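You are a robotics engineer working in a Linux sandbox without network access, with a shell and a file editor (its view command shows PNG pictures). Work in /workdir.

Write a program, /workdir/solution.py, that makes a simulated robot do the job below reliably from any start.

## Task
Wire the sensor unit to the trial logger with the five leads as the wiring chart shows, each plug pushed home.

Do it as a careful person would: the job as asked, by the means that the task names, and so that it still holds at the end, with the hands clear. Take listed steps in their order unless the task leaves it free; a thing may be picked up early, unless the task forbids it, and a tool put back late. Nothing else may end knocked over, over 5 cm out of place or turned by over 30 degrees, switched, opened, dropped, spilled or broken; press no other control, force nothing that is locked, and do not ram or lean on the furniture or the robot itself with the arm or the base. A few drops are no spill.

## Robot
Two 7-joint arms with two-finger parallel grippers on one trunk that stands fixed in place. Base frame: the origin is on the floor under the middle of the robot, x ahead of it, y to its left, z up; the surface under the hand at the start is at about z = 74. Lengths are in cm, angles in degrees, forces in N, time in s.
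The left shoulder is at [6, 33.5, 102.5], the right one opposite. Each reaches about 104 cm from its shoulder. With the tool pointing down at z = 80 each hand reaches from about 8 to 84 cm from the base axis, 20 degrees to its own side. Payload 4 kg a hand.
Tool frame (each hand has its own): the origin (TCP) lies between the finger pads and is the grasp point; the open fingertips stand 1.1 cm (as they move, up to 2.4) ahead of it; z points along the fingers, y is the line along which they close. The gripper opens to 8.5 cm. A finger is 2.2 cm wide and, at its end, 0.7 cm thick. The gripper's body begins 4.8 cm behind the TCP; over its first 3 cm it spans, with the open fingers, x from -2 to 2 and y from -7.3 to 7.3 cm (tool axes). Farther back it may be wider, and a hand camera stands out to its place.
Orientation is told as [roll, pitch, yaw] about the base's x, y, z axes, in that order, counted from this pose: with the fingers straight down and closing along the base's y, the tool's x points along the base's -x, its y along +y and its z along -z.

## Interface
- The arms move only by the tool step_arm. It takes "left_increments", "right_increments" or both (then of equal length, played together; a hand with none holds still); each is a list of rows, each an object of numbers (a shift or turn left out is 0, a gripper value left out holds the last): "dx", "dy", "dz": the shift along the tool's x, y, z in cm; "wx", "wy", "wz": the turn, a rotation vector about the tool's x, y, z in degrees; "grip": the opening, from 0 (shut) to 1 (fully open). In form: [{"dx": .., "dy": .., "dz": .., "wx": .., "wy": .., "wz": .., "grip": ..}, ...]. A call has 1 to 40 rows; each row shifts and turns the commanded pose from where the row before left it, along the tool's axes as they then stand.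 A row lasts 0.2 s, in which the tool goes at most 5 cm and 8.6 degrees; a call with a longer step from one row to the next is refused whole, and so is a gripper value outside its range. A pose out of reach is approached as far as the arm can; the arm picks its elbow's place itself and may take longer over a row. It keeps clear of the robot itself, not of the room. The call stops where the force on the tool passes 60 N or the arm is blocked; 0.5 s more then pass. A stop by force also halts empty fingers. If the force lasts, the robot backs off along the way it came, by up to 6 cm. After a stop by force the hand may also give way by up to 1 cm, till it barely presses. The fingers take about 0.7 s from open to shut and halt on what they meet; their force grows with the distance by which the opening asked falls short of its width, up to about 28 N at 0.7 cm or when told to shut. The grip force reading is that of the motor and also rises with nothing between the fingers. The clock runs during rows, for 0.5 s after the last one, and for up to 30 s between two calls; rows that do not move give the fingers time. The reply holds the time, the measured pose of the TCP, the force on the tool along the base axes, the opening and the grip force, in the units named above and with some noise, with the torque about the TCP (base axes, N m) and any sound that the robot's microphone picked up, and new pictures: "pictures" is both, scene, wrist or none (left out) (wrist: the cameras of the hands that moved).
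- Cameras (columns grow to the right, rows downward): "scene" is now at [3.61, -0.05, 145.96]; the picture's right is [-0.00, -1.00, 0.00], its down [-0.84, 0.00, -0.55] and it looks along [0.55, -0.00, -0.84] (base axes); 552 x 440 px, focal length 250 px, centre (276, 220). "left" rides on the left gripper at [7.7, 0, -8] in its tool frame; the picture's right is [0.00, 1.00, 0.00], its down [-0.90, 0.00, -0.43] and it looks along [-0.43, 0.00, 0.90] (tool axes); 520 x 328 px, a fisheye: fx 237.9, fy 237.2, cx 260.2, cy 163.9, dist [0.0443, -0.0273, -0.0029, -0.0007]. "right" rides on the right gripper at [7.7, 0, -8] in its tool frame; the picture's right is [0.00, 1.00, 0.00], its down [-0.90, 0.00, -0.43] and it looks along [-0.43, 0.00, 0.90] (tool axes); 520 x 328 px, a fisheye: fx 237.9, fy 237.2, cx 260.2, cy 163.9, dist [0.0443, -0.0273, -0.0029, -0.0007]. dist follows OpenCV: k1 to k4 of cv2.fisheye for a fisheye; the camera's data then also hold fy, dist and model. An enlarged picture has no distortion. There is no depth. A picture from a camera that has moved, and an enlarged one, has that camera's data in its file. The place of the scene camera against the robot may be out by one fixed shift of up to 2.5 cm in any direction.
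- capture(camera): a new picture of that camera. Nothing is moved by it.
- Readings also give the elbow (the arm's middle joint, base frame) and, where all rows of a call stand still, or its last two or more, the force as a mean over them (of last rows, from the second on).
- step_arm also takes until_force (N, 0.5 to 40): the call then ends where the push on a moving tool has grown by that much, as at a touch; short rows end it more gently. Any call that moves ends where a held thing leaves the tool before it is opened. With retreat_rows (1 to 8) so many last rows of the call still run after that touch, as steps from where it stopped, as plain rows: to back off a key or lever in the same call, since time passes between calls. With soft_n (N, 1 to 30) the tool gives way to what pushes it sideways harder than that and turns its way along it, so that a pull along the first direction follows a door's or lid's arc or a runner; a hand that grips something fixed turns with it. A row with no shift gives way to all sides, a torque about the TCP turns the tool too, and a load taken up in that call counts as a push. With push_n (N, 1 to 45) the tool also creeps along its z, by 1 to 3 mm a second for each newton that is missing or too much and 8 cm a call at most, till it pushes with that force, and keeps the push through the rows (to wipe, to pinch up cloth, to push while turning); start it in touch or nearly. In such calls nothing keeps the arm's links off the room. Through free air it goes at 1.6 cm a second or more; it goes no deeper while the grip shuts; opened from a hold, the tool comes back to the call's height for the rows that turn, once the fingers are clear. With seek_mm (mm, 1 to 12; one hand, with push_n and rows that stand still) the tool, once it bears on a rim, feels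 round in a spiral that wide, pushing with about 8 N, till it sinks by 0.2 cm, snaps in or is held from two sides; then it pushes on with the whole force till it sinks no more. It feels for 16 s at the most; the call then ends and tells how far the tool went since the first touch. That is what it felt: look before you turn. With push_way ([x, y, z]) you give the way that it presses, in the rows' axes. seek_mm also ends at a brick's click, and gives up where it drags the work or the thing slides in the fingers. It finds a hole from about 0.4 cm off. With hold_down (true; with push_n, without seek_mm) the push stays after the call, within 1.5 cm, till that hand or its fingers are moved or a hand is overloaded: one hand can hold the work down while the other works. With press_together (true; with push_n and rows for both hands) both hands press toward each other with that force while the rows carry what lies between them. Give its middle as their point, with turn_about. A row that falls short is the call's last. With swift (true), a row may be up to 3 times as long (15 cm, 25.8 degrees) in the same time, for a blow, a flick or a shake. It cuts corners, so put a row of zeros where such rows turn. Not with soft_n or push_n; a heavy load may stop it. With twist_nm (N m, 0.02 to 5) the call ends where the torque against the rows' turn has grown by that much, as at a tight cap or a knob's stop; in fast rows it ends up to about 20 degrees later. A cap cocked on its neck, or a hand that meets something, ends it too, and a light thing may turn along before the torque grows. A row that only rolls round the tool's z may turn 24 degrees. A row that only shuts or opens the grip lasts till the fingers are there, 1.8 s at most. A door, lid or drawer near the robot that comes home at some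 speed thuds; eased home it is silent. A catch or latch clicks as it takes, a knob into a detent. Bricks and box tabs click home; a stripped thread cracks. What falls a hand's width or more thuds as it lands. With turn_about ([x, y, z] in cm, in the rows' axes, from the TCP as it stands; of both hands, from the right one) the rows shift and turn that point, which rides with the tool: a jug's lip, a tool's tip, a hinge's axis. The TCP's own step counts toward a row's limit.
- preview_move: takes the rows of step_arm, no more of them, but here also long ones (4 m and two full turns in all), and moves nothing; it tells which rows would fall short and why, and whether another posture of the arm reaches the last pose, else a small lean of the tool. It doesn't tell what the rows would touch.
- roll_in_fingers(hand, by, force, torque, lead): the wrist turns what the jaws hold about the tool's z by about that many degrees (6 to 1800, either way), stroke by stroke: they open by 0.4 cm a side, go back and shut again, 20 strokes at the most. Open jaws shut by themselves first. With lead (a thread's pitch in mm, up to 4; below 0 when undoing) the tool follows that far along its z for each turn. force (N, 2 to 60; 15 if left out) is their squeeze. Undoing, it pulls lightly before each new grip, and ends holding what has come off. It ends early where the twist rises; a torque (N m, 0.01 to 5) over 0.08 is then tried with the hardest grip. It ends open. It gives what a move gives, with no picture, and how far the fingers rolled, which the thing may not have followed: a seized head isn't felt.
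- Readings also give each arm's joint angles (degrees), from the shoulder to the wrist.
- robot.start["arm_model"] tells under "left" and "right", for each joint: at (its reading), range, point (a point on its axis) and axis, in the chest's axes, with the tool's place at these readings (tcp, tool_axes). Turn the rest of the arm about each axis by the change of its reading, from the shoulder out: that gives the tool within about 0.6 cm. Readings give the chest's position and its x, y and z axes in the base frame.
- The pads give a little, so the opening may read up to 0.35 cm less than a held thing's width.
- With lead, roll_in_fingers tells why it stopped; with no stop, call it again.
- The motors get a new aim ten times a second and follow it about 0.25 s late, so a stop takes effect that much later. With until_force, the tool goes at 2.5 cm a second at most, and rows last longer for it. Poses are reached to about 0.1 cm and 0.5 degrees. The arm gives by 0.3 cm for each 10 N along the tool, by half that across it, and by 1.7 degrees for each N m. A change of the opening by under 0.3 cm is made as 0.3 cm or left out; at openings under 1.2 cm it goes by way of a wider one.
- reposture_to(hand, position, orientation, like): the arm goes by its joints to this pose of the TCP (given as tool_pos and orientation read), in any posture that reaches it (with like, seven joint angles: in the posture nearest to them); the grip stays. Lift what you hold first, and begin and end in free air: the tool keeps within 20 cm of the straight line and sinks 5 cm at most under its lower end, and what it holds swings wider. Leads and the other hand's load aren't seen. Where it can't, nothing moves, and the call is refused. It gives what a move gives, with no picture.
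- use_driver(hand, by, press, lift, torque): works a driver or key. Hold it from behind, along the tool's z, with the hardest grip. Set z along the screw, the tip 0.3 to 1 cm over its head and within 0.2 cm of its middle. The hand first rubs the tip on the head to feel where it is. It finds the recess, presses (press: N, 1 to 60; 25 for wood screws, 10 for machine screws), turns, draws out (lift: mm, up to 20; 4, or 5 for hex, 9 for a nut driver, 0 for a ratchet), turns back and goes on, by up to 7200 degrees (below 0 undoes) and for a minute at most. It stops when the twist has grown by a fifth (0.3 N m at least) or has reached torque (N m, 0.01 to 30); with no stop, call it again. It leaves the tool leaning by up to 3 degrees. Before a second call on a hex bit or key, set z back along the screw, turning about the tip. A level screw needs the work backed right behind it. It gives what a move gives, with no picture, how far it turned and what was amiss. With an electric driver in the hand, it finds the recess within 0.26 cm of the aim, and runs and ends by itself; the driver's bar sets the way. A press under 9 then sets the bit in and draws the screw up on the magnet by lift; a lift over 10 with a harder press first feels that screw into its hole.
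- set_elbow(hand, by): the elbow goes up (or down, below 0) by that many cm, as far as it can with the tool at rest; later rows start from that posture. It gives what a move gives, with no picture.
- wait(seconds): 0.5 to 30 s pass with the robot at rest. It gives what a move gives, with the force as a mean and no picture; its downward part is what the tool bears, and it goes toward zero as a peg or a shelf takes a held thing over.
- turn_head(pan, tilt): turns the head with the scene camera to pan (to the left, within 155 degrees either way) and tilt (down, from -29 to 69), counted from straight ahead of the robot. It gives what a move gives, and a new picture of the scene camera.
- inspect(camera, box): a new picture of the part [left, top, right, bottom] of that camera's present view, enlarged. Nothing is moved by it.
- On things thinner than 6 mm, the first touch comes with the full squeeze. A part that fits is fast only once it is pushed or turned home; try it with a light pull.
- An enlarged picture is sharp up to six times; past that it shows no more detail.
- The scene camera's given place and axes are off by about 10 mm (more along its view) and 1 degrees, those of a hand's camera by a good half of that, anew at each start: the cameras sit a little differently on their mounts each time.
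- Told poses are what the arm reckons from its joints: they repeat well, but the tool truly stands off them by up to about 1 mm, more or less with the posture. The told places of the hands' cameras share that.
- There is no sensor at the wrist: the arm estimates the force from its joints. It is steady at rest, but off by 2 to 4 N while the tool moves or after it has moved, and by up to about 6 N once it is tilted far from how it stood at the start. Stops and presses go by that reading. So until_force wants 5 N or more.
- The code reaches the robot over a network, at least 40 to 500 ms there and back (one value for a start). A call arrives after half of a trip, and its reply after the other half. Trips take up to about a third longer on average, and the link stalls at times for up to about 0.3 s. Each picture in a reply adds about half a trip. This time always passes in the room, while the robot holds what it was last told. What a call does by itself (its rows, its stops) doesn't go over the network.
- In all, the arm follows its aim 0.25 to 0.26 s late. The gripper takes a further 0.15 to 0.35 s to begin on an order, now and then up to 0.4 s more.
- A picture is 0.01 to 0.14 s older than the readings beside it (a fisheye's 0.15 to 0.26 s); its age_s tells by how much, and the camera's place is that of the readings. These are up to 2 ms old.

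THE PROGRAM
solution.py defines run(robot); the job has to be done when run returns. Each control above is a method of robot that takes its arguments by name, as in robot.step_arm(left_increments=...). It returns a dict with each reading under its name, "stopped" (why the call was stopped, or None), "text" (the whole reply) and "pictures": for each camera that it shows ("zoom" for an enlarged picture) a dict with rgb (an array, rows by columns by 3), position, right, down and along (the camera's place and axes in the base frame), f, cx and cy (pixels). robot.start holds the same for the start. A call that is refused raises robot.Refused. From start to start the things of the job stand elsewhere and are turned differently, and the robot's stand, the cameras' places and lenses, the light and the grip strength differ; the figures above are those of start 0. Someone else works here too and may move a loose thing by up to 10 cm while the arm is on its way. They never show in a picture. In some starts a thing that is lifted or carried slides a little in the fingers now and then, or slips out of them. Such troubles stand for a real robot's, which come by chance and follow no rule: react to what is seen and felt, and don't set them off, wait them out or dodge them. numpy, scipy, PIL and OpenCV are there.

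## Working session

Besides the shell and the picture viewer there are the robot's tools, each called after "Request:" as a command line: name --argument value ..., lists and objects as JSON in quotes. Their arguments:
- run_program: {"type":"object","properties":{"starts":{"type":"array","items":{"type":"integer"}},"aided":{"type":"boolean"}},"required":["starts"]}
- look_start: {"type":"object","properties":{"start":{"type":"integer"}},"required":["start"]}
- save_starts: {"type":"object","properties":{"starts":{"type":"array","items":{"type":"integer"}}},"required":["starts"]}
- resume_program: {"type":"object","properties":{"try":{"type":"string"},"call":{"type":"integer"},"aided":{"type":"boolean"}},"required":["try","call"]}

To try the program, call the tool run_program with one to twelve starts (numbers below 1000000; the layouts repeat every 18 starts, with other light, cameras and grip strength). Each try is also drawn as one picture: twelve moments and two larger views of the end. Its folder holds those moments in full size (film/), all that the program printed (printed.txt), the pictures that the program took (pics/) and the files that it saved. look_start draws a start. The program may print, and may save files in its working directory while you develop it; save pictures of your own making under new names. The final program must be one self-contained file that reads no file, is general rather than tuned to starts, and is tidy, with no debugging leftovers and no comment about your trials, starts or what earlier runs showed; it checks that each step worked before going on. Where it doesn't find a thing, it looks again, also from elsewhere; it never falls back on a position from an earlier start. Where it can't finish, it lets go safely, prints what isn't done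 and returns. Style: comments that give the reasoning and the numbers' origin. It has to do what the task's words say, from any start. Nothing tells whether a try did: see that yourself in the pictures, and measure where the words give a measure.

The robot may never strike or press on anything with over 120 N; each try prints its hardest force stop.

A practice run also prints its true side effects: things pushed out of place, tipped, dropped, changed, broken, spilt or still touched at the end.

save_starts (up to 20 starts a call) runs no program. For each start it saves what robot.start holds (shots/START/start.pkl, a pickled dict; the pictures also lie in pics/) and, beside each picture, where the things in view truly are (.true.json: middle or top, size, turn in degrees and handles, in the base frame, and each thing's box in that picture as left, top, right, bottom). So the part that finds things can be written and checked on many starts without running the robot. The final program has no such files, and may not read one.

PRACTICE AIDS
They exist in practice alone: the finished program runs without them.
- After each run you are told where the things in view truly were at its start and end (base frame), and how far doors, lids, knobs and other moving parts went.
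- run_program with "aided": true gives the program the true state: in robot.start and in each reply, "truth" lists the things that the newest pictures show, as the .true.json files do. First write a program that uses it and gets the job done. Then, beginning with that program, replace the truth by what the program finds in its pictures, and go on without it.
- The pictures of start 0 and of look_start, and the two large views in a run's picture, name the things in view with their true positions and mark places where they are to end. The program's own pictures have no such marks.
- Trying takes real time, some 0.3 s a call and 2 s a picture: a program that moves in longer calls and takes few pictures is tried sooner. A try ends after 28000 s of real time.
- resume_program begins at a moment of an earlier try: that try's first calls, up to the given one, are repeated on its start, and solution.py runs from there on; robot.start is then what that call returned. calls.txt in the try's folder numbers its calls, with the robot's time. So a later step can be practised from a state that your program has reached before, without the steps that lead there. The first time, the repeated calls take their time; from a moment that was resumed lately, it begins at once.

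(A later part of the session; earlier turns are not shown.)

```bash
cd /workdir && ls && wc -l src/*.py && cat build.sh && cat hooks.py
```

```text
after.py
build.sh
dev.py
e1.py
e2.py
e3.py
e4.py
e5.py
e_steps.py
ed.py
exp_base.py
feas.py
holdstat.py
hooks.py
iktest.py
keep
kin.py
last.py
lib0.py
log.txt
mkhold.py
mkres.py
mont.py
pic.py
pics
probes.py
pushes.py
replay.py
res_.py
rises.py
rises2.py
runs
s.sh
seq.py
shots
show.sh
slides.py
solution.py
src
src_old1
src_old2
st1.py
st2.py
start0
summ.py
t_b.py
t_c2.py
t_c3.py
t_c4.py
t_cal.py
t_cal2.py
t_chart.py
t_col.py
t_find.py
t_free.py
t_free2.py
t_gap.py
t_hold.py
t_plan.py
t_plan2.py
t_plan3.py
t_plug.py
t_post.py
t_post2.py
t_r.py
t_ring.py
t_route.py
t_sweep.py
t_tab.py
t_track.py
t_wall.py
v
x_drop.py
   236 src/p1_base.py
   146 src/p2_box.py
   127 src/p3_plug.py
    84 src/p4_chart.py
   254 src/p5_arm.py
   123 src/p6_table.py
   354 src/p7_bench.py
   332 src/p8_hands.py
   280 src/p9_job.py
  1936 total
#!/bin/bash
cd /workdir
cat src/p*.py > solution.py
[ "$1" = final ] || cat hooks.py "$@" >> solution.py
python3 -c "import ast;ast.parse(open('/workdir/solution.py').read())" && wc -l solution.py


# ======================= development hooks =======================
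import time as _time, traceback as _tb, json as _json
_LOG = open("log.txt", "w")
def log(*a):
    print(*a, file=_LOG, flush=True)
def _f(v):
    if isinstance(v, Plug): return f"<{v.colour} {np.round(v.middle,2).tolist()} az{azimuth_of(v.axis):.1f} el{elevation_of(v.axis):.1f}>"
    if isinstance(v, Box): return f"<box {np.round(v.middle,2).tolist()} {v.yaw:.1f}>"
    if isinstance(v, Lead): return f"L({v.lateness:.0f} {v.colour} {_f(v.plugs)} {v.under})"
    if callable(v) and hasattr(v, "__name__"): return v.__name__
    if isinstance(v, list) and v and all(isinstance(x, np.ndarray) and x.size == 7 for x in v): return _f(v[-1]) + "v" * (len(v) - 1)
    if isinstance(v, Arm): return v.hand
    if isinstance(v, (Picture, Plan)): return "."
    if isinstance(v, np.ndarray): return str(np.round(v, 2).tolist() if v.size != 7 else np.round(v).astype(int).tolist()).replace(' ', '') if v.size < 8 else "arr"
    if isinstance(v, (list, tuple)): return "[" + " ".join(_f(x) for x in v[:12]) + "]"
    if isinstance(v, dict) and any(isinstance(k, tuple) for k in v): return "{}"
    if isinstance(v, dict): return "{" + " ".join(f"{k}:{_f(x)}" for k, x in v.items()) + "}"
    if isinstance(v, (float, np.floating)): return f"{v:.2f}"
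    return str(v)
_LIMIT = 720
class _Spy:
    def __init__(s, robot):
        s._r = robot; s.start = robot.start; s.Refused = robot.Refused; s.n = 0; s.p = 0; s.colour = "?"
    def __getattr__(s, name):
        def call(**k):
            try: r = getattr(s._r, name)(**k)
            except s.Refused as e:
                log("   REFUSED", name, e); raise
            s.n += 1
            if s.n > _LIMIT: raise RuntimeError('call limit')
            s.p = s.p + len(r.get("pictures") or {})
            hand = k.get("hand") or next((h for h in SIDE if h + "_increments" in k), None)
            extra = [l for l in r["text"].split("\n") if l and not l.startswith(("left_", "right_", "chest", "head", "clock", "left j", "right j"))]
            if r.get("stopped"): extra.insert(0, "[S:" + str(r["stopped"])[-60:] + "]")
            if name == "preview_move": log(f"   #{s.n} preview {hand}", r["text"][:130].replace("\n", " "))
            elif hand:
                if k.get(hand + "_increments") != [{}] or len(k) > 1:
                    o = r[hand + "_orientation"]
                    log(f"   #{s.n} {name[:4]} t{r['clock']} {hand[0]} {r[hand+'_tool_pos']} o{o[1]},{o[2]} F{r[hand+'_contact_force']} w{r[hand+'_width']}/{r[hand+'_finger_force']} q{np.round(r[hand+'_joint angles']).astype(int).tolist()}".replace(", ", ","), " | ".join(extra)[:260])
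            else: log(f"   #{s.n} {name} {k.get('camera','')} pic{s.p}")
            for t in r.get("truth") or []:
                if "plug" in t["name"] and t["name"].startswith(getattr(s, "colour", "?")) and t["foot_top_z"][1] > 76 and hand and name != "preview_move" and k.get(hand + "_increments") != [{}]:
                    log("        true", t["centre"], "tilt", t.get("tilt"))
            return r
        return call
def _wrap(owner, name, before=False):
    f = owner[name] if isinstance(owner, dict) else getattr(owner, name)
    static = not isinstance(owner, dict) and any(isinstance(vars(c).get(name), staticmethod) for c in owner.__mro__)
    def g(*a, **k):
        if before: log(">>", name, _f([x for x in a if not isinstance(x, (Job, Table)) and not hasattr(x, "__next__")]))
        try: r = f(*a, **k)
        except Trouble as e:
            log("!!", name, e); raise
        if r is not None or not before: log("  =", name, _f(r))
        return r
    g.__name__ = name
    if isinstance(owner, dict): owner[name] = g
    else: setattr(owner, name, staticmethod(g) if static else g)
for _n in ("solve_sightings", "fit_plug", "read_chart", "measure_rise", "follow_box"): _wrap(globals(), _n)
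for _n in """rest find_boxes calibrate_hand calibrate_head study_chart survey look look_closer sight_box take lay_down enter_socket push rake
 see_home leave_socket plug_in reach_socket revisit unplug shift tip_box try_laying_anew try_freeing try_searching try_laying_out
 lay_out recheck""".split(): _wrap(Job, _n, True)
for _n in "measure_hold refine_box sight_lead sight_plug clear_places".split(): _wrap(Job, _n)
_opt = Job.options
def _opt2(self, lead):
    r = _opt(self, lead)
    log("  = options", lead.colour, " ".join(f"{a.__name__[4:]}{x[0] if x else ''}:{c:.0f}" for c, a, x in r),
        "crowd", _f([self.table.crowding(p) for p in lead.plugs.values()]))
    return r
Job.options = _opt2
_take = Job.take
def _take2(self, arm, p, plug, *a):
    self.robot.colour = plug.colour
    return _take(self, arm, p, plug, *a)
Job.take = _take2
_run = run
def run(robot):
    t = _time.time()
    try: _run(_Spy(robot))
    except Exception:
        log(_tb.format_exc()); print(_tb.format_exc()[-200:])
    log("real", _time.time() - t, "cpu", _time.process_time())
```

```bash
cd /workdir && cat src/p8_hands.py
```

```text
# ---------------------------------------------------------------------------
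# What the hands do
# ---------------------------------------------------------------------------
class Hands(Bench):
    # --- Taking a plug -------------------------------------------------------------------------
    def sight_plug(self, arm, plug):
        """The plug's exact pose, from the hand over it."""
        picture = arm.picture()
        table = self.table_from([picture], Plan(plug.middle, 0, (9, 9), 0.08))
        near = [found for found in table.plugs(plug.colour, 0.6)
                if level_distance(found.middle, plug.middle) < 2.5 and found.axis @ plug.axis > 0.9]
        if not near:
            raise Trouble(f"the {plug.colour} plug is no longer there")
        across = np.cross(UP, near[0].axis)
        plug, seen = fit_plug([picture], near[0], [0.25 * near[0].axis, 0.2 * across, 0.04 * UP], [4 * UP, across])
        if seen < 0.5:
            raise Trouble(f"the {plug.colour} plug does not lie flat")
        return Plug(plug.colour, plug.middle, plug.axis * [1, 1, 0])

    def take(self, arm, route, held, plug):
        """Closes the fingers on a plug, and returns the pose in which they did."""
        high, over, _ = way_down(pose_holding(held, plug))
        arm.swing(route, high)
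        arm.go(over, opening=5.5)
        grasp = pose_holding(held, self.sight_plug(arm, plug))
        arm.grip(opening_for(held))
        arm.go(shifted(grasp, 5 * UP))
        arm.move(grasp, stride=1.0, until_force=12)
        if arm.pose[2] > grasp[2] + 0.45:
            raise Trouble("the fingers came down on something")
        arm.grip(0)
        self.check_grip(arm, held)
        return grasp

    @staticmethod
    def check_grip(arm, held):
        """A cord that is caught along with the barrel shows, too: it adds 0.36 cm."""
        if abs(arm.read("width") - width_of(held)) > 0.22:
            raise Trouble(f"the {held.colour} plug is not in the fingers")

    def measure_hold(self, arm, held, picture, doubt):
        """The held plug in the tool frame. The pads let it turn and slide only in their own plane.
        The camera lies in that plane, where a turn hardly shows but for the tip: so a turn counts
        only if it fits clearly better than none and is larger than `doubt` degrees. After a knock
        a turn is to be expected; `doubt` is then None, and it counts in any case."""
        self.check_grip(arm, held)
        plug, pad = arm.in_room(held), arm.axes[:, 1]
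        up = np.cross(pad, plug.axis)
        (slid, seen_slid), (turned, seen_turned) = (
            fit_plug([picture], plug, [along * plug.axis, lift * up, 0.15 * pad], [tilt * pad, 1.5 * up], PIVOT)
            for along, lift, tilt in ((0.35, 0.01, 1.0), (0.6, 0.15, 10.0)))
        if max(seen_slid, seen_turned) < 0.6:
            raise Trouble(f"the {held.colour} plug sits askew in the fingers")
        has_turned = doubt is None or (seen_turned > seen_slid + 0.06
                                       and (abs(turned.axis @ up) > np.radians(doubt) or seen_slid < 0.7))
        return arm.in_tool(turned if has_turned else slid)

    @staticmethod
    def lay_down(arm, route, grasp):
        arm.swing(route, way_down(grasp)[0])
        arm.move(shifted(grasp, 0.3 * UP), stride=1.0, until_force=12)

    # --- Plugging in ---------------------------------------------------------------------------
    def ways_in(self, arm, held, which):
        """Postures in front of the plug's socket, as (cost, posture, settings for way_in). The hand
        comes square to the row, between its neighbours; it may turn further where none are in.
        Stretched beyond about 85 cm, the arm is too soft to push a plug home."""
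        index, socket = self.chart[held.colour][which], self.socket(held.colour, which)
        stretch = max(0, level_distance(socket, arm.linkage.points[1]) - 84)
        hemmed = any(abs(self.chart[colour][k] - index) == 1 for colour, k in self.plugged if k == which)
        found = []
        for skew, (back, lean) in itertools.product((0, -10, 10) if hemmed else (0, -20, 20), ((9, 0), (7, 20))):
            settings = self.boxes[which].yaw - 90 + skew, back, lean
            postures, cost = arm.linkage.postures(way_in(held, socket, *settings))
            cost = cost + abs(skew) * (0.5 + hemmed) + lean / 5 + 40 * stretch
            found += zip(cost, postures, itertools.repeat(settings))
        return found

    def plan_plugging(self, plug, which, tether, ways, leans=tuple(LEANS)):
        """The best way to bring a plug to its socket, or None. `ways` keeps the ways in between calls."""
        pairs = []
        for arm, lean in itertools.product(self.arms, leans):
            held = leaning_hold(plug.colour, lean)
            grasp = pose_holding(held, plug)
            if self.fits(grasp, opening_for(held)):
                for pick, pick_cost in zip(*arm.linkage.postures(way_down(grasp))):
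                    if (arm, lean) not in ways:
                        ways[arm, lean] = self.ways_in(arm, held, which)
                    for put_cost, put, settings in ways[arm, lean]:
                        strain = LEANS[lean] + pick_cost + put_cost
                        pairs.append((strain + travel_cost(arm.posture, pick) + 2 * travel_cost(pick, put),
                                      strain, arm, held, pick, put, settings))
        plans = []
        for _, strain, arm, held, pick, put, settings in sorted(pairs, key=first)[:12]:
            fetch_cost, fetch = self.route(arm, arm.posture, pick)
            carry_cost, carry = self.route(arm, pick, put, tether)
            if fetch and carry:
                plans.append(Plugging(strain + fetch_cost + 2 * carry_cost, arm, held, fetch, carry, settings))
                if len(plans) == 3:
                    break
        return min(plans, key=first, default=None)

    def enter_socket(self, arm, held, which, turn):
        """From in front of the socket until the pin stands in it. Returns its depth."""
        self.check_grip(arm, held)
        picture = self.sight_box(arm, which)
        # The hole takes the tip from 0.2 cm off. The picture is better than that except along its
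        # view, so a miss is felt out that way. Each miss may turn the plug, so it is measured anew.
        for misses, ahead in enumerate((0, 0, 0.3, -0.3, 0, 0.6, -0.6)):
            arm.go(upright_pose(held, self.socket(held.colour, which) + 1.4 * UP, turn))
            close = arm.picture(CLOSE_UP)
            held = self.measure_hold(arm, held, close, doubt=None if misses else 10)
            self.refine_box(which, [picture, close], arm.mount)
            aim = self.socket(held.colour, which) + ahead * heading(turn)
            arm.go(upright_pose(held, aim + 0.6 * UP, turn))
            # The pin goes in freely for 1 cm and then meets the socket's spring.
            arm.move(upright_pose(held, aim - 1.7 * UP, turn), stride=0.3, until_force=8)
            depth = aim[2] - arm.in_room(held).at(TIP)[2]
            if depth > 0.7:
                return depth
            arm.move(shifted(arm.pose, 1.2 * UP))
        raise Trouble(f"the {held.colour} plug did not find its socket")

    @staticmethod
    def push(arm, distance, turn):
        """Straight down past the spring, which takes about 30 N, and lets go. At that force the
        arm gives by 2 cm and the fingers would run forward by 0.5 cm. It is eased off as if it were at
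        its stiffest, 19 N a cm, so that it never pulls. Returns whether the plug was heard to snap home."""
        arm.move(shifted(arm.pose, -(distance + 2.0) * UP + 0.5 * heading(turn)), stride=1.5)
        snapped = "snap" in arm.reply["text"]
        for _ in range(3):
            force = arm.read("contact_force")[2]
            if force > 8:
                arm.move(shifted(arm.pose, (force - 3) / 19 * (UP - 0.2 * heading(turn))))
        arm.grip(RELEASE_OPENING)
        arm.move(drawn_back(arm.pose, 5), stride=1.5)
        return snapped

    @staticmethod
    def rake(arm, socket, turn, start, end):
        """Draws the fingertips over the box on both sides of a plug, from `start` to `end` cm in
        front of it. That pulls out a cord which is pinched under the barrel."""
        begin, finish = (corner_pose(socket + ahead * heading(turn), turn, arm.pose[4]) for ahead in (start, end))
        arm.go(shifted(begin, 4 * UP), stride=1.5)
        arm.move(begin, stride=0.5, until_force=8)
        arm.move(finish, stride=0.5, until_force=14)
        arm.move(shifted(arm.pose, 4 * UP), stride=1.0)

    def sight_socket(self, arm, colour, which):
        """The rise of a plug that ought to be in its socket, good to 0.05 cm; None if it is hidden."""
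        picture, socket = arm.picture(CLOSE_UP), self.socket(colour, which)
        rise = measure_rise(picture, colour, socket)
        if rise is None and is_free(picture, socket):
            del self.plugged[colour, which]
            raise Trouble(f"the {colour} plug is not in its socket")
        return rise

    def see_home(self, arm, colour, which, turn, snapped):
        """With the hand just drawn back from a plug: measures it, and presses it again until it is
        home. For that the fingers shut round the sleeve and bear on the barrel's shoulder, where
        they cannot slip. A plug that stands proud by a cord's thickness has one under it."""
        socket, rakes = self.socket(colour, which), itertools.cycle(((1.2, -1.5), (-0.5, 2.2)))
        lean = arm.pose[4]
        for presses in range(6):
            rise = self.sight_socket(arm, colour, which)
            allowed = 0.14 if snapped or presses else 0.08     # in doubt, one more press does no harm
            self.plugged[colour, which] = snapped if rise is None else rise < allowed
            if self.plugged[colour, which] or presses == 5:
                return
            if rise is not None and rise < 0.7 and (rise > 0.22 or presses):
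                self.rake(arm, socket, turn, *next(rakes))
            rise = 1.0 if rise is None else rise
            arm.go(corner_pose(socket + (BARREL_LENGTH + rise + 0.3) * UP, turn, lean), stride=1.5)
            arm.grip(0.5)
            snapped = self.push(arm, rise + 1.3, turn)

    def leave_socket(self, arm, held, which, settings):
        arm.move(shifted(arm.pose, 2 * UP), way_in(held, self.socket(held.colour, which), *settings)[0])

    def plug_in(self, plug, which, plan):
        _, arm, held, fetch, carry, settings = plan
        grasp = self.take(arm, fetch, held, plug)
        way_back = []
        try:
            arm.go(shifted(grasp, 4 * UP), stride=2.0)
            held = self.measure_hold(arm, held, arm.picture(CLOSE_UP), doubt=0)
            arm.go(way_down(grasp)[0])
            way_back = carry[:-1] + fetch[-1:]
            arm.swing(carry, way_in(held, self.socket(plug.colour, which), *settings)[0])
            depth = self.enter_socket(arm, held, which, settings[0])
        except Trouble:
            if way_back and self.gap(arm.pose[:3]) < 3:
                self.leave_socket(arm, held, which, settings)
            if arm.read("width") > 0.2:
                self.lay_down(arm, way_back, grasp)
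            raise
        self.plugged[plug.colour, which] = False
        try:
            self.see_home(arm, plug.colour, which, settings[0], self.push(arm, PIN_LENGTH - depth, settings[0]))
        finally:
            self.leave_socket(arm, held, which, settings)

    def reach_socket(self, colour, which):
        """Brings an empty hand before a socket; returns the arm, a hold and the settings for way_in."""
        plans = []
        for arm, lean in itertools.product(self.arms, LEANS):
            held = leaning_hold(colour, lean)
            for cost, posture, settings in sorted(self.ways_in(arm, held, which), key=first)[:3]:
                travel, route = self.route(arm, arm.posture, posture)
                plans.append((cost + LEANS[lean] + travel, arm, held, route, settings))
        _, arm, held, route, settings = min(plans, key=first, default=[None] * 5)
        if not route:
            raise Trouble(f"no arm reaches the {colour} plug's socket")
        arm.grip(RELEASE_OPENING)
        arm.swing(route, way_in(held, self.socket(colour, which), *settings)[0])
        self.sight_box(arm, which)
        return arm, held, settings

    def revisit(self, colour, which):
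        arm, held, settings = self.reach_socket(colour, which)
        try:
            arm.go(drawn_back(upright_pose(held, self.socket(colour, which) - PIN_LENGTH * UP, settings[0]), 5))
            self.see_home(arm, colour, which, settings[0], False)
        finally:
            self.leave_socket(arm, held, which, settings)

    def unplug(self, colour, which):
        """Draws a plug out again. Returns the arm, the hold and a pose that sets the plug on the table."""
        arm, held, settings = self.reach_socket(colour, which)
        socket, turn = self.socket(colour, which), settings[0]
        seated = upright_pose(held, socket - PIN_LENGTH * UP, turn)
        try:
            arm.go(drawn_back(seated, 5))
            self.sight_socket(arm, colour, which)
            arm.go(seated, stride=1.5)
            arm.grip(0)
            self.check_grip(arm, held)
            # The spring holds about as hard as the box is heavy, 13 N, so the pull has to be quick.
            # If the box comes along all the same, it is eased down; the plug may yet pop out meanwhile.
            out = shifted(seated, (PIN_LENGTH + 1.5) * UP)
            arm.move(out, stride=4.9)
            if arm.read("contact_force")[2] < -7:
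                arm.move(seated, stride=0.5, until_force=20)
                if "pop" not in arm.reply["text"]:
                    raise Trouble(f"the {colour} plug does not come out")
                arm.move(out)
            del self.plugged[colour, which]
        except Trouble:
            arm.grip(RELEASE_OPENING)
            raise
        finally:
            self.leave_socket(arm, held, which, settings)
        on_table = upright_pose(held, socket + 16 * heading(turn) - BOX_HEIGHT * UP, turn)
        return arm, held, np.r_[on_table[:3], arm.pose[3:]]

    # --- Shifting things on the table ----------------------------------------------------------
    def plan_shift(self, plug, goal):
        """The best way to move a plug to `goal` as (cost, arm, hold, route), or None. Holds that miss
        the other plugs are preferred, and after each setback the next group of them comes first."""
        def is_clear(held):
            return self.table.is_clear(hand_at(pose_holding(held, plug), opening_for(held)), plug.colour)

        groups = shifting_holds(plug.colour)
        groups = [list(filter(is_clear, holds)) for holds in groups if any(map(is_clear, holds))] or groups
        start = self.setbacks[plug.colour] % len(groups)
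        for holds in groups[start:] + groups[:start]:
            plans = []
            for held in holds:
                grasp = pose_holding(held, plug)
                way = way_down(grasp) + way_across(grasp, pose_holding(held, goal))
                if all(self.fits(pose, opening_for(held), 0.05)
                       for a, b in itertools.pairwise(way) for pose in between(a, b, 2, 15)):
                    for arm in self.arms:
                        cost, route = self.route_to(arm, way + [shifted(way[-1], 11 * UP)])
                        if route:
                            plans.append((cost, arm, held, route))
            if plans:
                return min(plans, key=first)
        return None

    def tip_box(self, arm, which):
        """The box is wider than a hand opens. A fingertip on its rear edge tips it like a book on a
        shelf: 25 N or so, down and backward, raise the front feet. Returns the shift that undoes it."""
        box = self.boxes[which]
        spot = box.point(-5 * arm.side, BOX_HALF_WIDTH - 0.9)
        touches = [corner_pose(spot, box.yaw - 90, lean) for lean in (-30, -45, -15)]
        _, route, touch = min(((*self.route_to(arm, [shifted(t, 9 * UP), t]), t) for t in touches), key=first)
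        if not route:
            raise Trouble(f"the {arm.hand} hand does not reach the box")
        arm.grip(0)
        arm.swing(route, shifted(touch, 9 * UP))
        arm.go(shifted(touch, 0.5 * UP))
        arm.move(shifted(touch, -0.4 * UP), stride=0.3)
        way = heading(box.yaw + 90, 22 - 90)       # the fingertip would slip at 30 degrees
        for pressed in np.arange(0.4, 5, 0.4):
            arm.move(shifted(arm.pose, 0.4 * way), stride=0.2)
            _, back, up = box.local(arm.pose[:3]) - box.local(touch[:3])
            if up < -0.6 or arm.read("contact_force")[2] > 45:
                break
            if back > 1.3:                         # the box then leans by about 10 degrees
                return -pressed * way
        raise Trouble("the box did not tip")

    def shift(self, plug, goal, plan, under=None):
        """Moves a plug, while the other hand tips the box `under` off its cord if need be. It stops
        at 8 N: a cord that has caught on a box would turn it at about that pull."""
        _, arm, held, route = plan
        helper = self.other(arm)
        grasp = self.take(arm, route, held, plug)
        easing = None if under is None else self.tip_box(helper, under)
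        arm.move(*way_across(grasp, pose_holding(held, goal)), stride=1.5, until_force=8)
        arm.move(np.r_[arm.pose[:2], grasp[2] + 0.1, arm.pose[3:]], stride=1.0, until_force=8)
        if easing is not None:
            helper.move(shifted(helper.pose, easing), stride=0.3)

    def lay_out(self, arm, held, places, resort):
        """Lifts a lead by the plug in the fingers till it hangs free, and lays it straight so that
        this plug comes to one of the places. If the lead is caught, the hand goes to `resort`."""
        high = self.middle[0] - 12, (arm.pose[1] + self.middle[1]) / 2, self.height + LEAD_LENGTH + 4
        arm.move(shifted(arm.pose, 10 * UP), np.r_[high, arm.pose[3:]], until_force=8)     # as far as it reaches
        caught = "force" in (arm.reply["stopped"] or "")
        ways = [way_out(held, place) for place in places]
        _, route, way = min(((*self.route_to(arm, way), way) for way in ways), key=first)
        if caught or not route:
            arm.move(shifted(resort, 10 * UP), until_force=8)
            arm.move(np.r_[arm.pose[:2], resort[2:]], until_force=8)
            raise Trouble(f"the {held.colour} lead could not be laid out anew")
        arm.swing(route, way[0])
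        self.check_grip(arm, held)
        arm.move(*way[1:], until_force=8)
```

```bash
cd /workdir && cat src/p7_bench.py
```

```text
# ---------------------------------------------------------------------------
# Grips
# ---------------------------------------------------------------------------
# For plugging in, a lying plug is taken with the hand leaning along it. Turned upright, it then
# hangs clear of the gripper's body, is pushed largely along the fingers and is in full view of
# the hand's camera. Other leans than the first serve where the wrist or the elbow is at its end.
LEANS = {50.0: 0, 60.0: 8, 40.0: 15}               # degrees: cost
GRIP_DEPTH = 0.55         # of the fingers' lower corner under the plug's axis: 0.15 cm over the table
GRIP_MARGIN = 1.0         # of the fingers from the barrel's front, as it slips about 0.5 cm when pushed
PIVOT = -0.8              # from the barrel's middle to where the pads touch it in that hold
RELEASE_OPENING = 2.2     # clears both the barrel and the plugs in the next sockets
CLOSE_UP = [160, 104, 360, 304]                    # the part of a hand picture round the held plug
# Turn (to the arm's own side), lean and distance of the views from which a box is measured.
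VIEWS = ((90, 35, 25), (40, 30, 19), (110, 50, 19), (150, -5, 22),
         (185, -25, 18), (70, 15, 26), (120, 10, 19), (20, 10, 24))
HANDY = 160               # plans that cost more strain the joints, so the plug is rather laid anew
LEAD_LENGTH = CORD_LENGTH + 2 * SLEEVE_LENGTH + BARREL_LENGTH      # between the barrels' middles
SLACK_REACH = 33.0        # from a socket, over the table: what is left of a cord that arches down from it


def leaning_hold(colour, lean):
    """The plug in the tool frame, as it is meant to be held for plugging in."""
    axis = heading(0, lean)
    ahead = GRIP_MARGIN + 2 * FINGER_HALF_WIDTH * axis[0] - BARREL_LENGTH / 2
    corner = np.array([-FINGER_HALF_WIDTH, 0, FINGER_END])
    return Plug(colour, corner + GRIP_DEPTH * np.cross([0, 1, 0], axis) + ahead * axis, axis)


def shifting_holds(colour):
    """For shifting a plug it is held from straight above, with the fingertips over any cords. The
    holds come in groups: by the barrel's sides, by the sides of one half of it, and, where a wall
    or another plug leaves no room for these, by its ends above pin and sleeve."""
    return [[Plug(colour, [x, 0, FINGER_END - 0.3], [sense, 0, 0]) for sense in (1, -1) for x in shifts]
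            for shifts in ((0,), (1.3, -1.3))] + [[Plug(colour, [-0.6, 0, FINGER_END + 0.1], [0, sense, 0])
                                                   for sense in (1, -1)]]


def width_of(held):
    return BARREL_LENGTH if abs(held.axis[1]) > 0.7 else 2 * BARREL_RADIUS


def opening_for(held):
    """Before the grip: a little room on both sides, and least where the fingers stand by a wall."""
    return width_of(held) + (0.8 if abs(held.axis[0]) == 1 else 1.4)


def pose_holding(held, plug):
    """The pose in which the held plug lies level where `plug` does."""
    return pose_with(held.middle, plug.middle, azimuth_of(plug.axis) + azimuth_of(held.axis), elevation_of(held.axis))


def upright_pose(held, tip, turn):
    """The pose in which the held plug points straight down with its tip at that place."""
    return pose_with(held.at(TIP), tip, turn, np.degrees(np.arctan2(held.axis[2], held.axis[0])) - 90)


def corner_pose(place, turn, lean):
    """The pose that brings the fingertips' corner on the camera's side to that place."""
    return pose_with([FINGER_HALF_WIDTH, 0, FINGER_END], place, turn, lean)


def drawn_back(pose, distance):
    return shifted(pose, -distance * tool_axes(*pose[3:])[:, 2])


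def way_down(grasp):
    """From high over a plug, by a pose from which the camera sees it ahead of the fingers."""
    return [shifted(grasp, 13 * UP), shifted(grasp, 7 * UP - 0.06 * grasp[4] * heading(grasp[3])), grasp]


def way_across(grasp, drop):
    """Over other plugs to a new place. The hand turns late, when it is clear of any wall."""
    drop = np.r_[drop[:3], grasp[3] + wrap(drop[3] - grasp[3]), drop[4]]
    return [shifted(pose, 2 * UP) for pose in (grasp, np.r_[(grasp + drop)[:3] / 2, grasp[3:]], drop)]


def way_out(held, place):
    """From where a hanging lead just touches the table, in an arc that keeps its cord straight.
    High up the hand leans by 50 degrees, as the wrist does not bend far enough to point down."""
    drop = shifted(pose_holding(held, place), 0.2 * UP)
    lean = np.copysign(50, held.axis[0]) - drop[4]
    return [drop + np.r_[CORD_LENGTH * (way - place.axis), 0, lean * way[2]]
            for way in heading(azimuth_of(place.axis), [90, 55, 25, 0])]


def way_in(held, socket, turn, back, lean):
    """From in front of a socket to just over it, and on to where the plug is home."""
    front = upright_pose(held, socket + back * heading(turn) + 6 * UP, turn) + [0, 0, lean / 10, 0, lean]
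    return [front, upright_pose(held, socket + 0.8 * UP, turn), upright_pose(held, socket - 4 * UP, turn)]


def first(entry):
    return entry[0]


def level_distance(a, b):
    return float(np.linalg.norm((a - b)[:2]))


def travel_cost(start, goal):
    change = np.abs(goal - start)
    return 0.1 * change.max(-1) + 0.03 * change.sum(-1)


# The routes lead to the plug and on to the socket; the settings are those of way_in.
Plugging = namedtuple("Plugging", "cost arm held fetch carry settings")
# `plugs` are the loose ones that are seen, by the index of the box that each is meant for;
# `under` is the index of a box that stands over the cord.
Lead = namedtuple("Lead", "lateness colour plugs under")


# ---------------------------------------------------------------------------
# The bench and the robot's ways about it
# ---------------------------------------------------------------------------
class Bench:
    def __init__(self, robot):
        self.robot = robot
        self.arms = [Arm(robot, hand) for hand in SIDE]
        self.head = self.chart = self.table = None
        self.boxes = []                            # the sensor unit, then the logger
        self.height = TABLE_GUESS
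        self.plugged = {}                          # (colour, box index): whether it is known to be home
        self.glimpsed = []                         # plugs that only a hand's camera has shown
        self.pinned = {}                           # colour: whether a box stood over its cord when last seen
        self.setbacks = Counter()                  # by colour, since a plug last went in

    def socket(self, colour, which):
        return self.boxes[which].socket(self.chart[colour][which])

    def other(self, arm):
        return self.arms[arm is self.arms[0]]

    @property
    def middle(self):
        return (self.boxes[0].middle + self.boxes[1].middle) / 2

    # --- Moving about --------------------------------------------------------------------------
    def gap(self, points):
        """How far each point keeps from the boxes, their plugs and the chart. The chart stands
        4 cm or more behind the boxes, leans back by over 30 degrees and is under 32 cm high."""
        height = points[..., 2] - self.height
        if not self.boxes:
            return np.maximum(60 - points[..., 0], height - 32)
        right, back, up = np.moveaxis([box.local(points) for box in self.boxes], -1, 0)
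        chart = np.max([BOX_HALF_WIDTH + 4 + height / 2 - back.min(0), height - 32, np.abs(right).min(0) - 32], 0)
        rows = np.max([np.abs(right) - 2 * PITCH - 1, np.abs(back) - 1, up - 7], 0)
        return np.min([chart, *rows[list({which for _, which in self.plugged})],
                       *(box.distance(points) for box in self.boxes)], 0)

    def fits(self, pose, opening, margin=0.25):
        return self.gap(hand_at(pose, opening)).min() > margin

    def route(self, arm, start, goal, tether=None):
        """The cost of the best way between two postures, and the postures that lead along it. It
        goes straight or by one of many random detours, well over the table, clear of the boxes, the
        cords over them, the wall, the trunk and the other hand, and within a cord's length of `tether`."""
        middles = (start + goal) / 2 + np.random.default_rng(0).normal(size=(400, 7)) * np.linspace(0, 50, 400)[:, None]
        middles = middles[np.r_[True, np.isfinite(arm.linkage.strain(middles[1:]))]]
        paths = np.hstack([np.linspace(start, middles, 7, axis=1), np.linspace(middles, goal, 7, axis=1)[:, 1:]])
        tcp, tool, _, _ = arm.linkage.forward(paths.reshape(-1, 7))
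        points = (tcp[:, None] + hand_shape(3.0, False) @ tool.transpose(0, 2, 1)).reshape(len(paths), 13, -1, 3)
        tcp = tcp.reshape(len(paths), 13, 3)
        other = self.other(arm)
        # A duct on the wall stands out to about 30 cm behind the sockets, which are 55 cm off or more.
        duct = (self.middle[0] if self.boxes else 55) + 30
        measures = [(points[..., 2].min(2), self.height + 12, 2), (self.gap(points).min(2), 3, 1),
                    (duct - points[..., 0].max(2), 6, 1),
                    (np.hypot(points[..., 0], points[..., 1]).min(2), 25, 2), (arm.side * tcp[..., 1], -25, 3),
                    (distance_to_segment(points, other.pose[:3], other.pose[:3] - 35 * other.axes[:, 2]).min(2), 14, 1)]
        measures += [(np.linalg.norm(tcp - place, axis=2), 12, 1) for place in arm.stops]
        if self.plugged:                           # the cords arch up to 20 cm over the sockets
            ends = self.boxes[0].socket(0), self.boxes[1].socket(4)
            beside = distance_to_segment(points[..., :2], ends[0][:2], ends[1][:2]) - 6
            measures.append((np.maximum(beside, points[..., 2] - ends[0][2] - 20).min(2), 0, 1.5))
        if tether is not None:
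            measures.append((-np.linalg.norm(tcp - tether, axis=2), 3 - CORD_LENGTH, 1))
        # Where an end of the way itself falls short of a bound, the way may do so by a little more.
        good = np.all([values.min(1) > min(bound, values[0, [0, -1]].min() - leeway)
                       for values, bound, leeway in measures], 0)
        cost = (travel_cost(start, middles) + travel_cost(middles, goal) + 3 * (np.arange(len(paths)) > 0)
                + 0.15 * np.linalg.norm(np.diff(tcp, axis=1), axis=2).sum(1))
        best = np.where(good, cost, np.inf).argmin()
        return (cost[best], [middles[best], goal] if best else [goal]) if good.any() else (np.inf, None)

    def route_to(self, arm, way):
        """The cost and the route to the best posture from which rows can go on along a way."""
        postures, cost = arm.linkage.postures(way)
        best = np.inf, None
        for k in np.argsort(cost + travel_cost(arm.posture, postures))[:4]:
            travel, route = self.route(arm, arm.posture, postures[k])
            if cost[k] + travel < best[0]:
                best = cost[k] + travel, route
        return best

    def rest(self, arm):
        """Up out of the cords' way and to the resting pose, if need be by way of a few rows."""
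        for _ in range(5):
            if arm.pose[2] < self.height + 12:
                arm.move(np.r_[arm.pose[:2], self.height + 14, arm.pose[3:]])
            _, route = self.route(arm, arm.posture, REST_JOINTS)
            if route:
                with suppress(Trouble):
                    return arm.swing(route, arm.rest_pose)
            toward = arm.rest_pose - arm.pose
            toward[3] = wrap(toward[3])
            arm.move(arm.pose + np.clip(toward, [-15, -15, -2, -20, -20], [15, 15, 12, 20, 20]))

    # --- Getting to know the bench -------------------------------------------------------------
    def refine_box(self, which, pictures, mount):
        """Sets a box's pose by the rings of its free sockets."""
        sightings = [(picture, 0, index, pixel) for picture in pictures
                     for index, pixel in sight_rings(picture, self.boxes[which])]
        if sightings:
            _, (self.boxes[which],), _ = solve_sightings(
                sightings, [self.boxes[which]], mount, np.zeros(6), [0.3, 0.3, 0.07, 1])

    def find_boxes(self):
        """The head's camera may be some 5 cm off along its view, and 3 cm already spoil the spacing
        of the sockets. So they are sought from several distances, and the best one is kept."""
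        top = self.height + BOX_HEIGHT
        whole = self.head.enlarge(corners_of((40, 90), (-50, 50), (top,)))
        plan, mounts = Plan([65, 0, top], -90, (55, 30), 0.2), np.outer(np.arange(-6, 7, 2), [0, 0, 1.0, 0, 0, 0])
        rows, self.head.mount = max(((find_rows(whole.remounted(mount), plan), mount) for mount in mounts),
                                    key=lambda found: sum(score for score, _, _ in found[0]))
        close = self.head.enlarge([box.corners(4) for _, box, _ in rows])
        rows = find_rows(close, Plan((rows[0][1].middle + rows[1][1].middle) / 2, -90, (36, 20), 0.15))
        if min(score for score, _, _ in rows) < 0.25 or rows[0][2] == rows[1][2]:
            raise Trouble("the two boxes were not found")
        self.boxes = [box for _, box, _ in sorted(rows, key=lambda row: not row[2])]
        for which in (0, 1):
            self.refine_box(which, [close], self.head.mount)
            self.boxes[which].learn_print([close])

    def calibrate_hand(self, arm, which):
        """Looks at a box's rings from several sides. That gives both the box's pose and the true
        place of the hand's camera, which is told to only about 1 cm."""
        sightings = []
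        guess = box = self.boxes[which]
        for turn, lean, distance in VIEWS:
            if len(sightings) >= 19:               # four views are enough
                break
            pose = viewing_pose(box.middle, arm.side * turn, lean, distance)
            _, route = self.route_to(arm, [pose, pose])
            if not route or not self.fits(pose, 4.0, 1.5):
                continue
            arm.swing(route, pose)
            picture = arm.picture()
            # Until the camera's place is known, the box may seem nearer or farther than it is.
            seen, match = max((track_box([picture], box.moved(box.middle + rise * UP, box.yaw), 7, 4.5)
                               for rise in np.arange(-2, 2.1, 0.5)), key=lambda result: result[1])
            new = [(picture, 0, index, pixel) for index, pixel in sight_rings(picture, seen)]
            if match > 0.4 and len(new) >= 3:
                sightings += new
                # At this distance 1 px is 0.1 cm. Views that disagree by that much show the arm's own
                # error, which changes with its posture and must not be put down to the camera's mount.
                for leeway in (0.0, 0.25):
                    arm.mount, (box,), miss = solve_sightings(
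                        sightings, [guess], np.zeros(6), [0.6, 0.6, 0.9, 0.6, 0.6, 0.6], [3, 3, 0.2, 3], leeway)
                    if miss > 3:
                        raise Trouble("a box moved while it was measured")
                    if miss < 0.4:
                        break
        if len(sightings) < 13:
            raise Trouble(f"the {arm.hand} hand saw too little of the sockets")
        self.boxes[which] = box

    def calibrate_head(self):
        """Sets the head camera's place by the measured rings; returns the labels' shapes."""
        pictures = [self.head.enlarge(box.corners(2)) for box in self.boxes]
        sightings = [(picture, which, index, pixel) for which, picture in enumerate(pictures)
                     for index, pixel in sight_rings(picture, track_box([picture], self.boxes[which], 7, 4.5)[0])]
        if len(sightings) < 7:
            raise Trouble("the head saw too little of the sockets")
        mount, boxes, miss = solve_sightings(
            sightings, self.boxes, np.zeros(6), [1.5, 1.5, 2, 1, 1, 1], [0.08, 0.08, 0.08, 0.2])
        if miss > 1 or max(np.linalg.norm(new.middle - old.middle) for new, old in zip(boxes, self.boxes)) > 0.8:
            raise Trouble("a box moved while it was measured")
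        self.head.mount = mount
        for picture, seen, box in zip(pictures, boxes, self.boxes):
            seen.learn_print([picture.remounted(mount)])
            box.print = seen.print
        return [read_labels([picture.remounted(mount)], seen) for picture, seen in zip(pictures, boxes)]

    def study_chart(self, labels):
        wide = self.head.enlarge(self.middle + corners_of((5, 30), (-40, 40), (0, 30)))
        swatches = np.array(list(find_swatches(wide, self.table.colour, self.boxes).values()))
        # The words reach 0.8 swatch widths to the sides, and the white row may lie above or below.
        low, high = swatches.min((0, 1)), swatches.max((0, 1))
        margin = (high - low) * [0.9, 0.4]
        close = self.head.enlarge(wide.position + wide.rays(np.array([low - margin, high + margin])) * 100)
        self.chart = read_chart(close, find_swatches(close, self.table.colour, self.boxes), labels)

    def survey(self, pan, tilt):
        self.head, self.boxes = Head(self.robot, pan, tilt), []
        self.find_boxes()
        for which, arm in enumerate(self.arms):
            arm.grip(FULL_OPENING)
            self.calibrate_hand(arm, which)
            self.rest(arm)
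        # A box may stand on a cord, so one height alone does not tell the table's.
        self.height = float(np.median([box.middle[2] - BOX_HEIGHT for box in self.boxes] + [TABLE_GUESS]))
        labels = self.calibrate_head()
        self.look()
        self.study_chart(labels)

    def table_from(self, pictures, plan):
        return Table(pictures, plan, self.boxes, [self.socket(*end) for end in self.plugged])

    def table_plan(self):
        """From 14 cm behind the sockets to past the table's edge, some 40 cm before them."""
        return Plan([self.middle[0] - 15, self.middle[1], self.height + BARREL_RADIUS], -90, (56, 29), 0.125)

    def look(self):
        """With both arms at rest: the boxes and the table anew, as anything may have been moved."""
        plan = self.table_plan()
        pictures = [self.head.enlarge(plan.middle + corners_of((-27, 29), (y - 18, y + 18), [0])) for y in (0, 34, -34)]
        for which, box in enumerate(self.boxes):
            seen, match = follow_box(pictures, box)
            if match > 0.35 and (level_distance(seen.middle, box.middle) > 0.6 or abs(seen.yaw - box.yaw) > 3):
                self.boxes[which] = seen
                self.pinned = {colour: True for colour in self.pinned if self.pinned[colour]}
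        self.table = self.table_from(pictures, plan)

    def look_closer(self):
        """The hands look down from beside the boxes, which shows what these hide from the head."""
        for arm, box in zip(self.arms, self.boxes):
            poses = [viewing_pose(box.point(-14 * arm.side, -6), arm.side * turn, lean, 42)
                     for turn, lean in ((90, 20), (130, 10), (50, 25))]
            _, route, pose = min(((*self.route_to(arm, [pose, pose]), pose) for pose in poses), key=first)
            if route:
                arm.grip(FULL_OPENING)
                arm.swing(route, pose)
                table = self.table_from([arm.picture()], self.table_plan())
                self.glimpsed += [plug for colour in COLOURS for plug in table.plugs(colour)]
                self.rest(arm)

    def loose_plugs(self, colour):
        plugs = self.table.plugs(colour)
        for plug in self.glimpsed:
            if plug.colour == colour and all(level_distance(plug.middle, other.middle) > 4 for other in plugs):
                plugs.append(plug)
        return plugs

    def sight_box(self, arm, which):
        """Sets a box's pose from the hand before it, and returns the picture."""
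        picture = arm.picture()
        seen, match = follow_box([picture], self.boxes[which])
        if match < 0.35:                           # a top full of plugs still matches by 0.5
            raise Trouble("the box is not where it was")
        self.boxes[which] = seen
        self.refine_box(which, [picture], arm.mount)
        return picture
```

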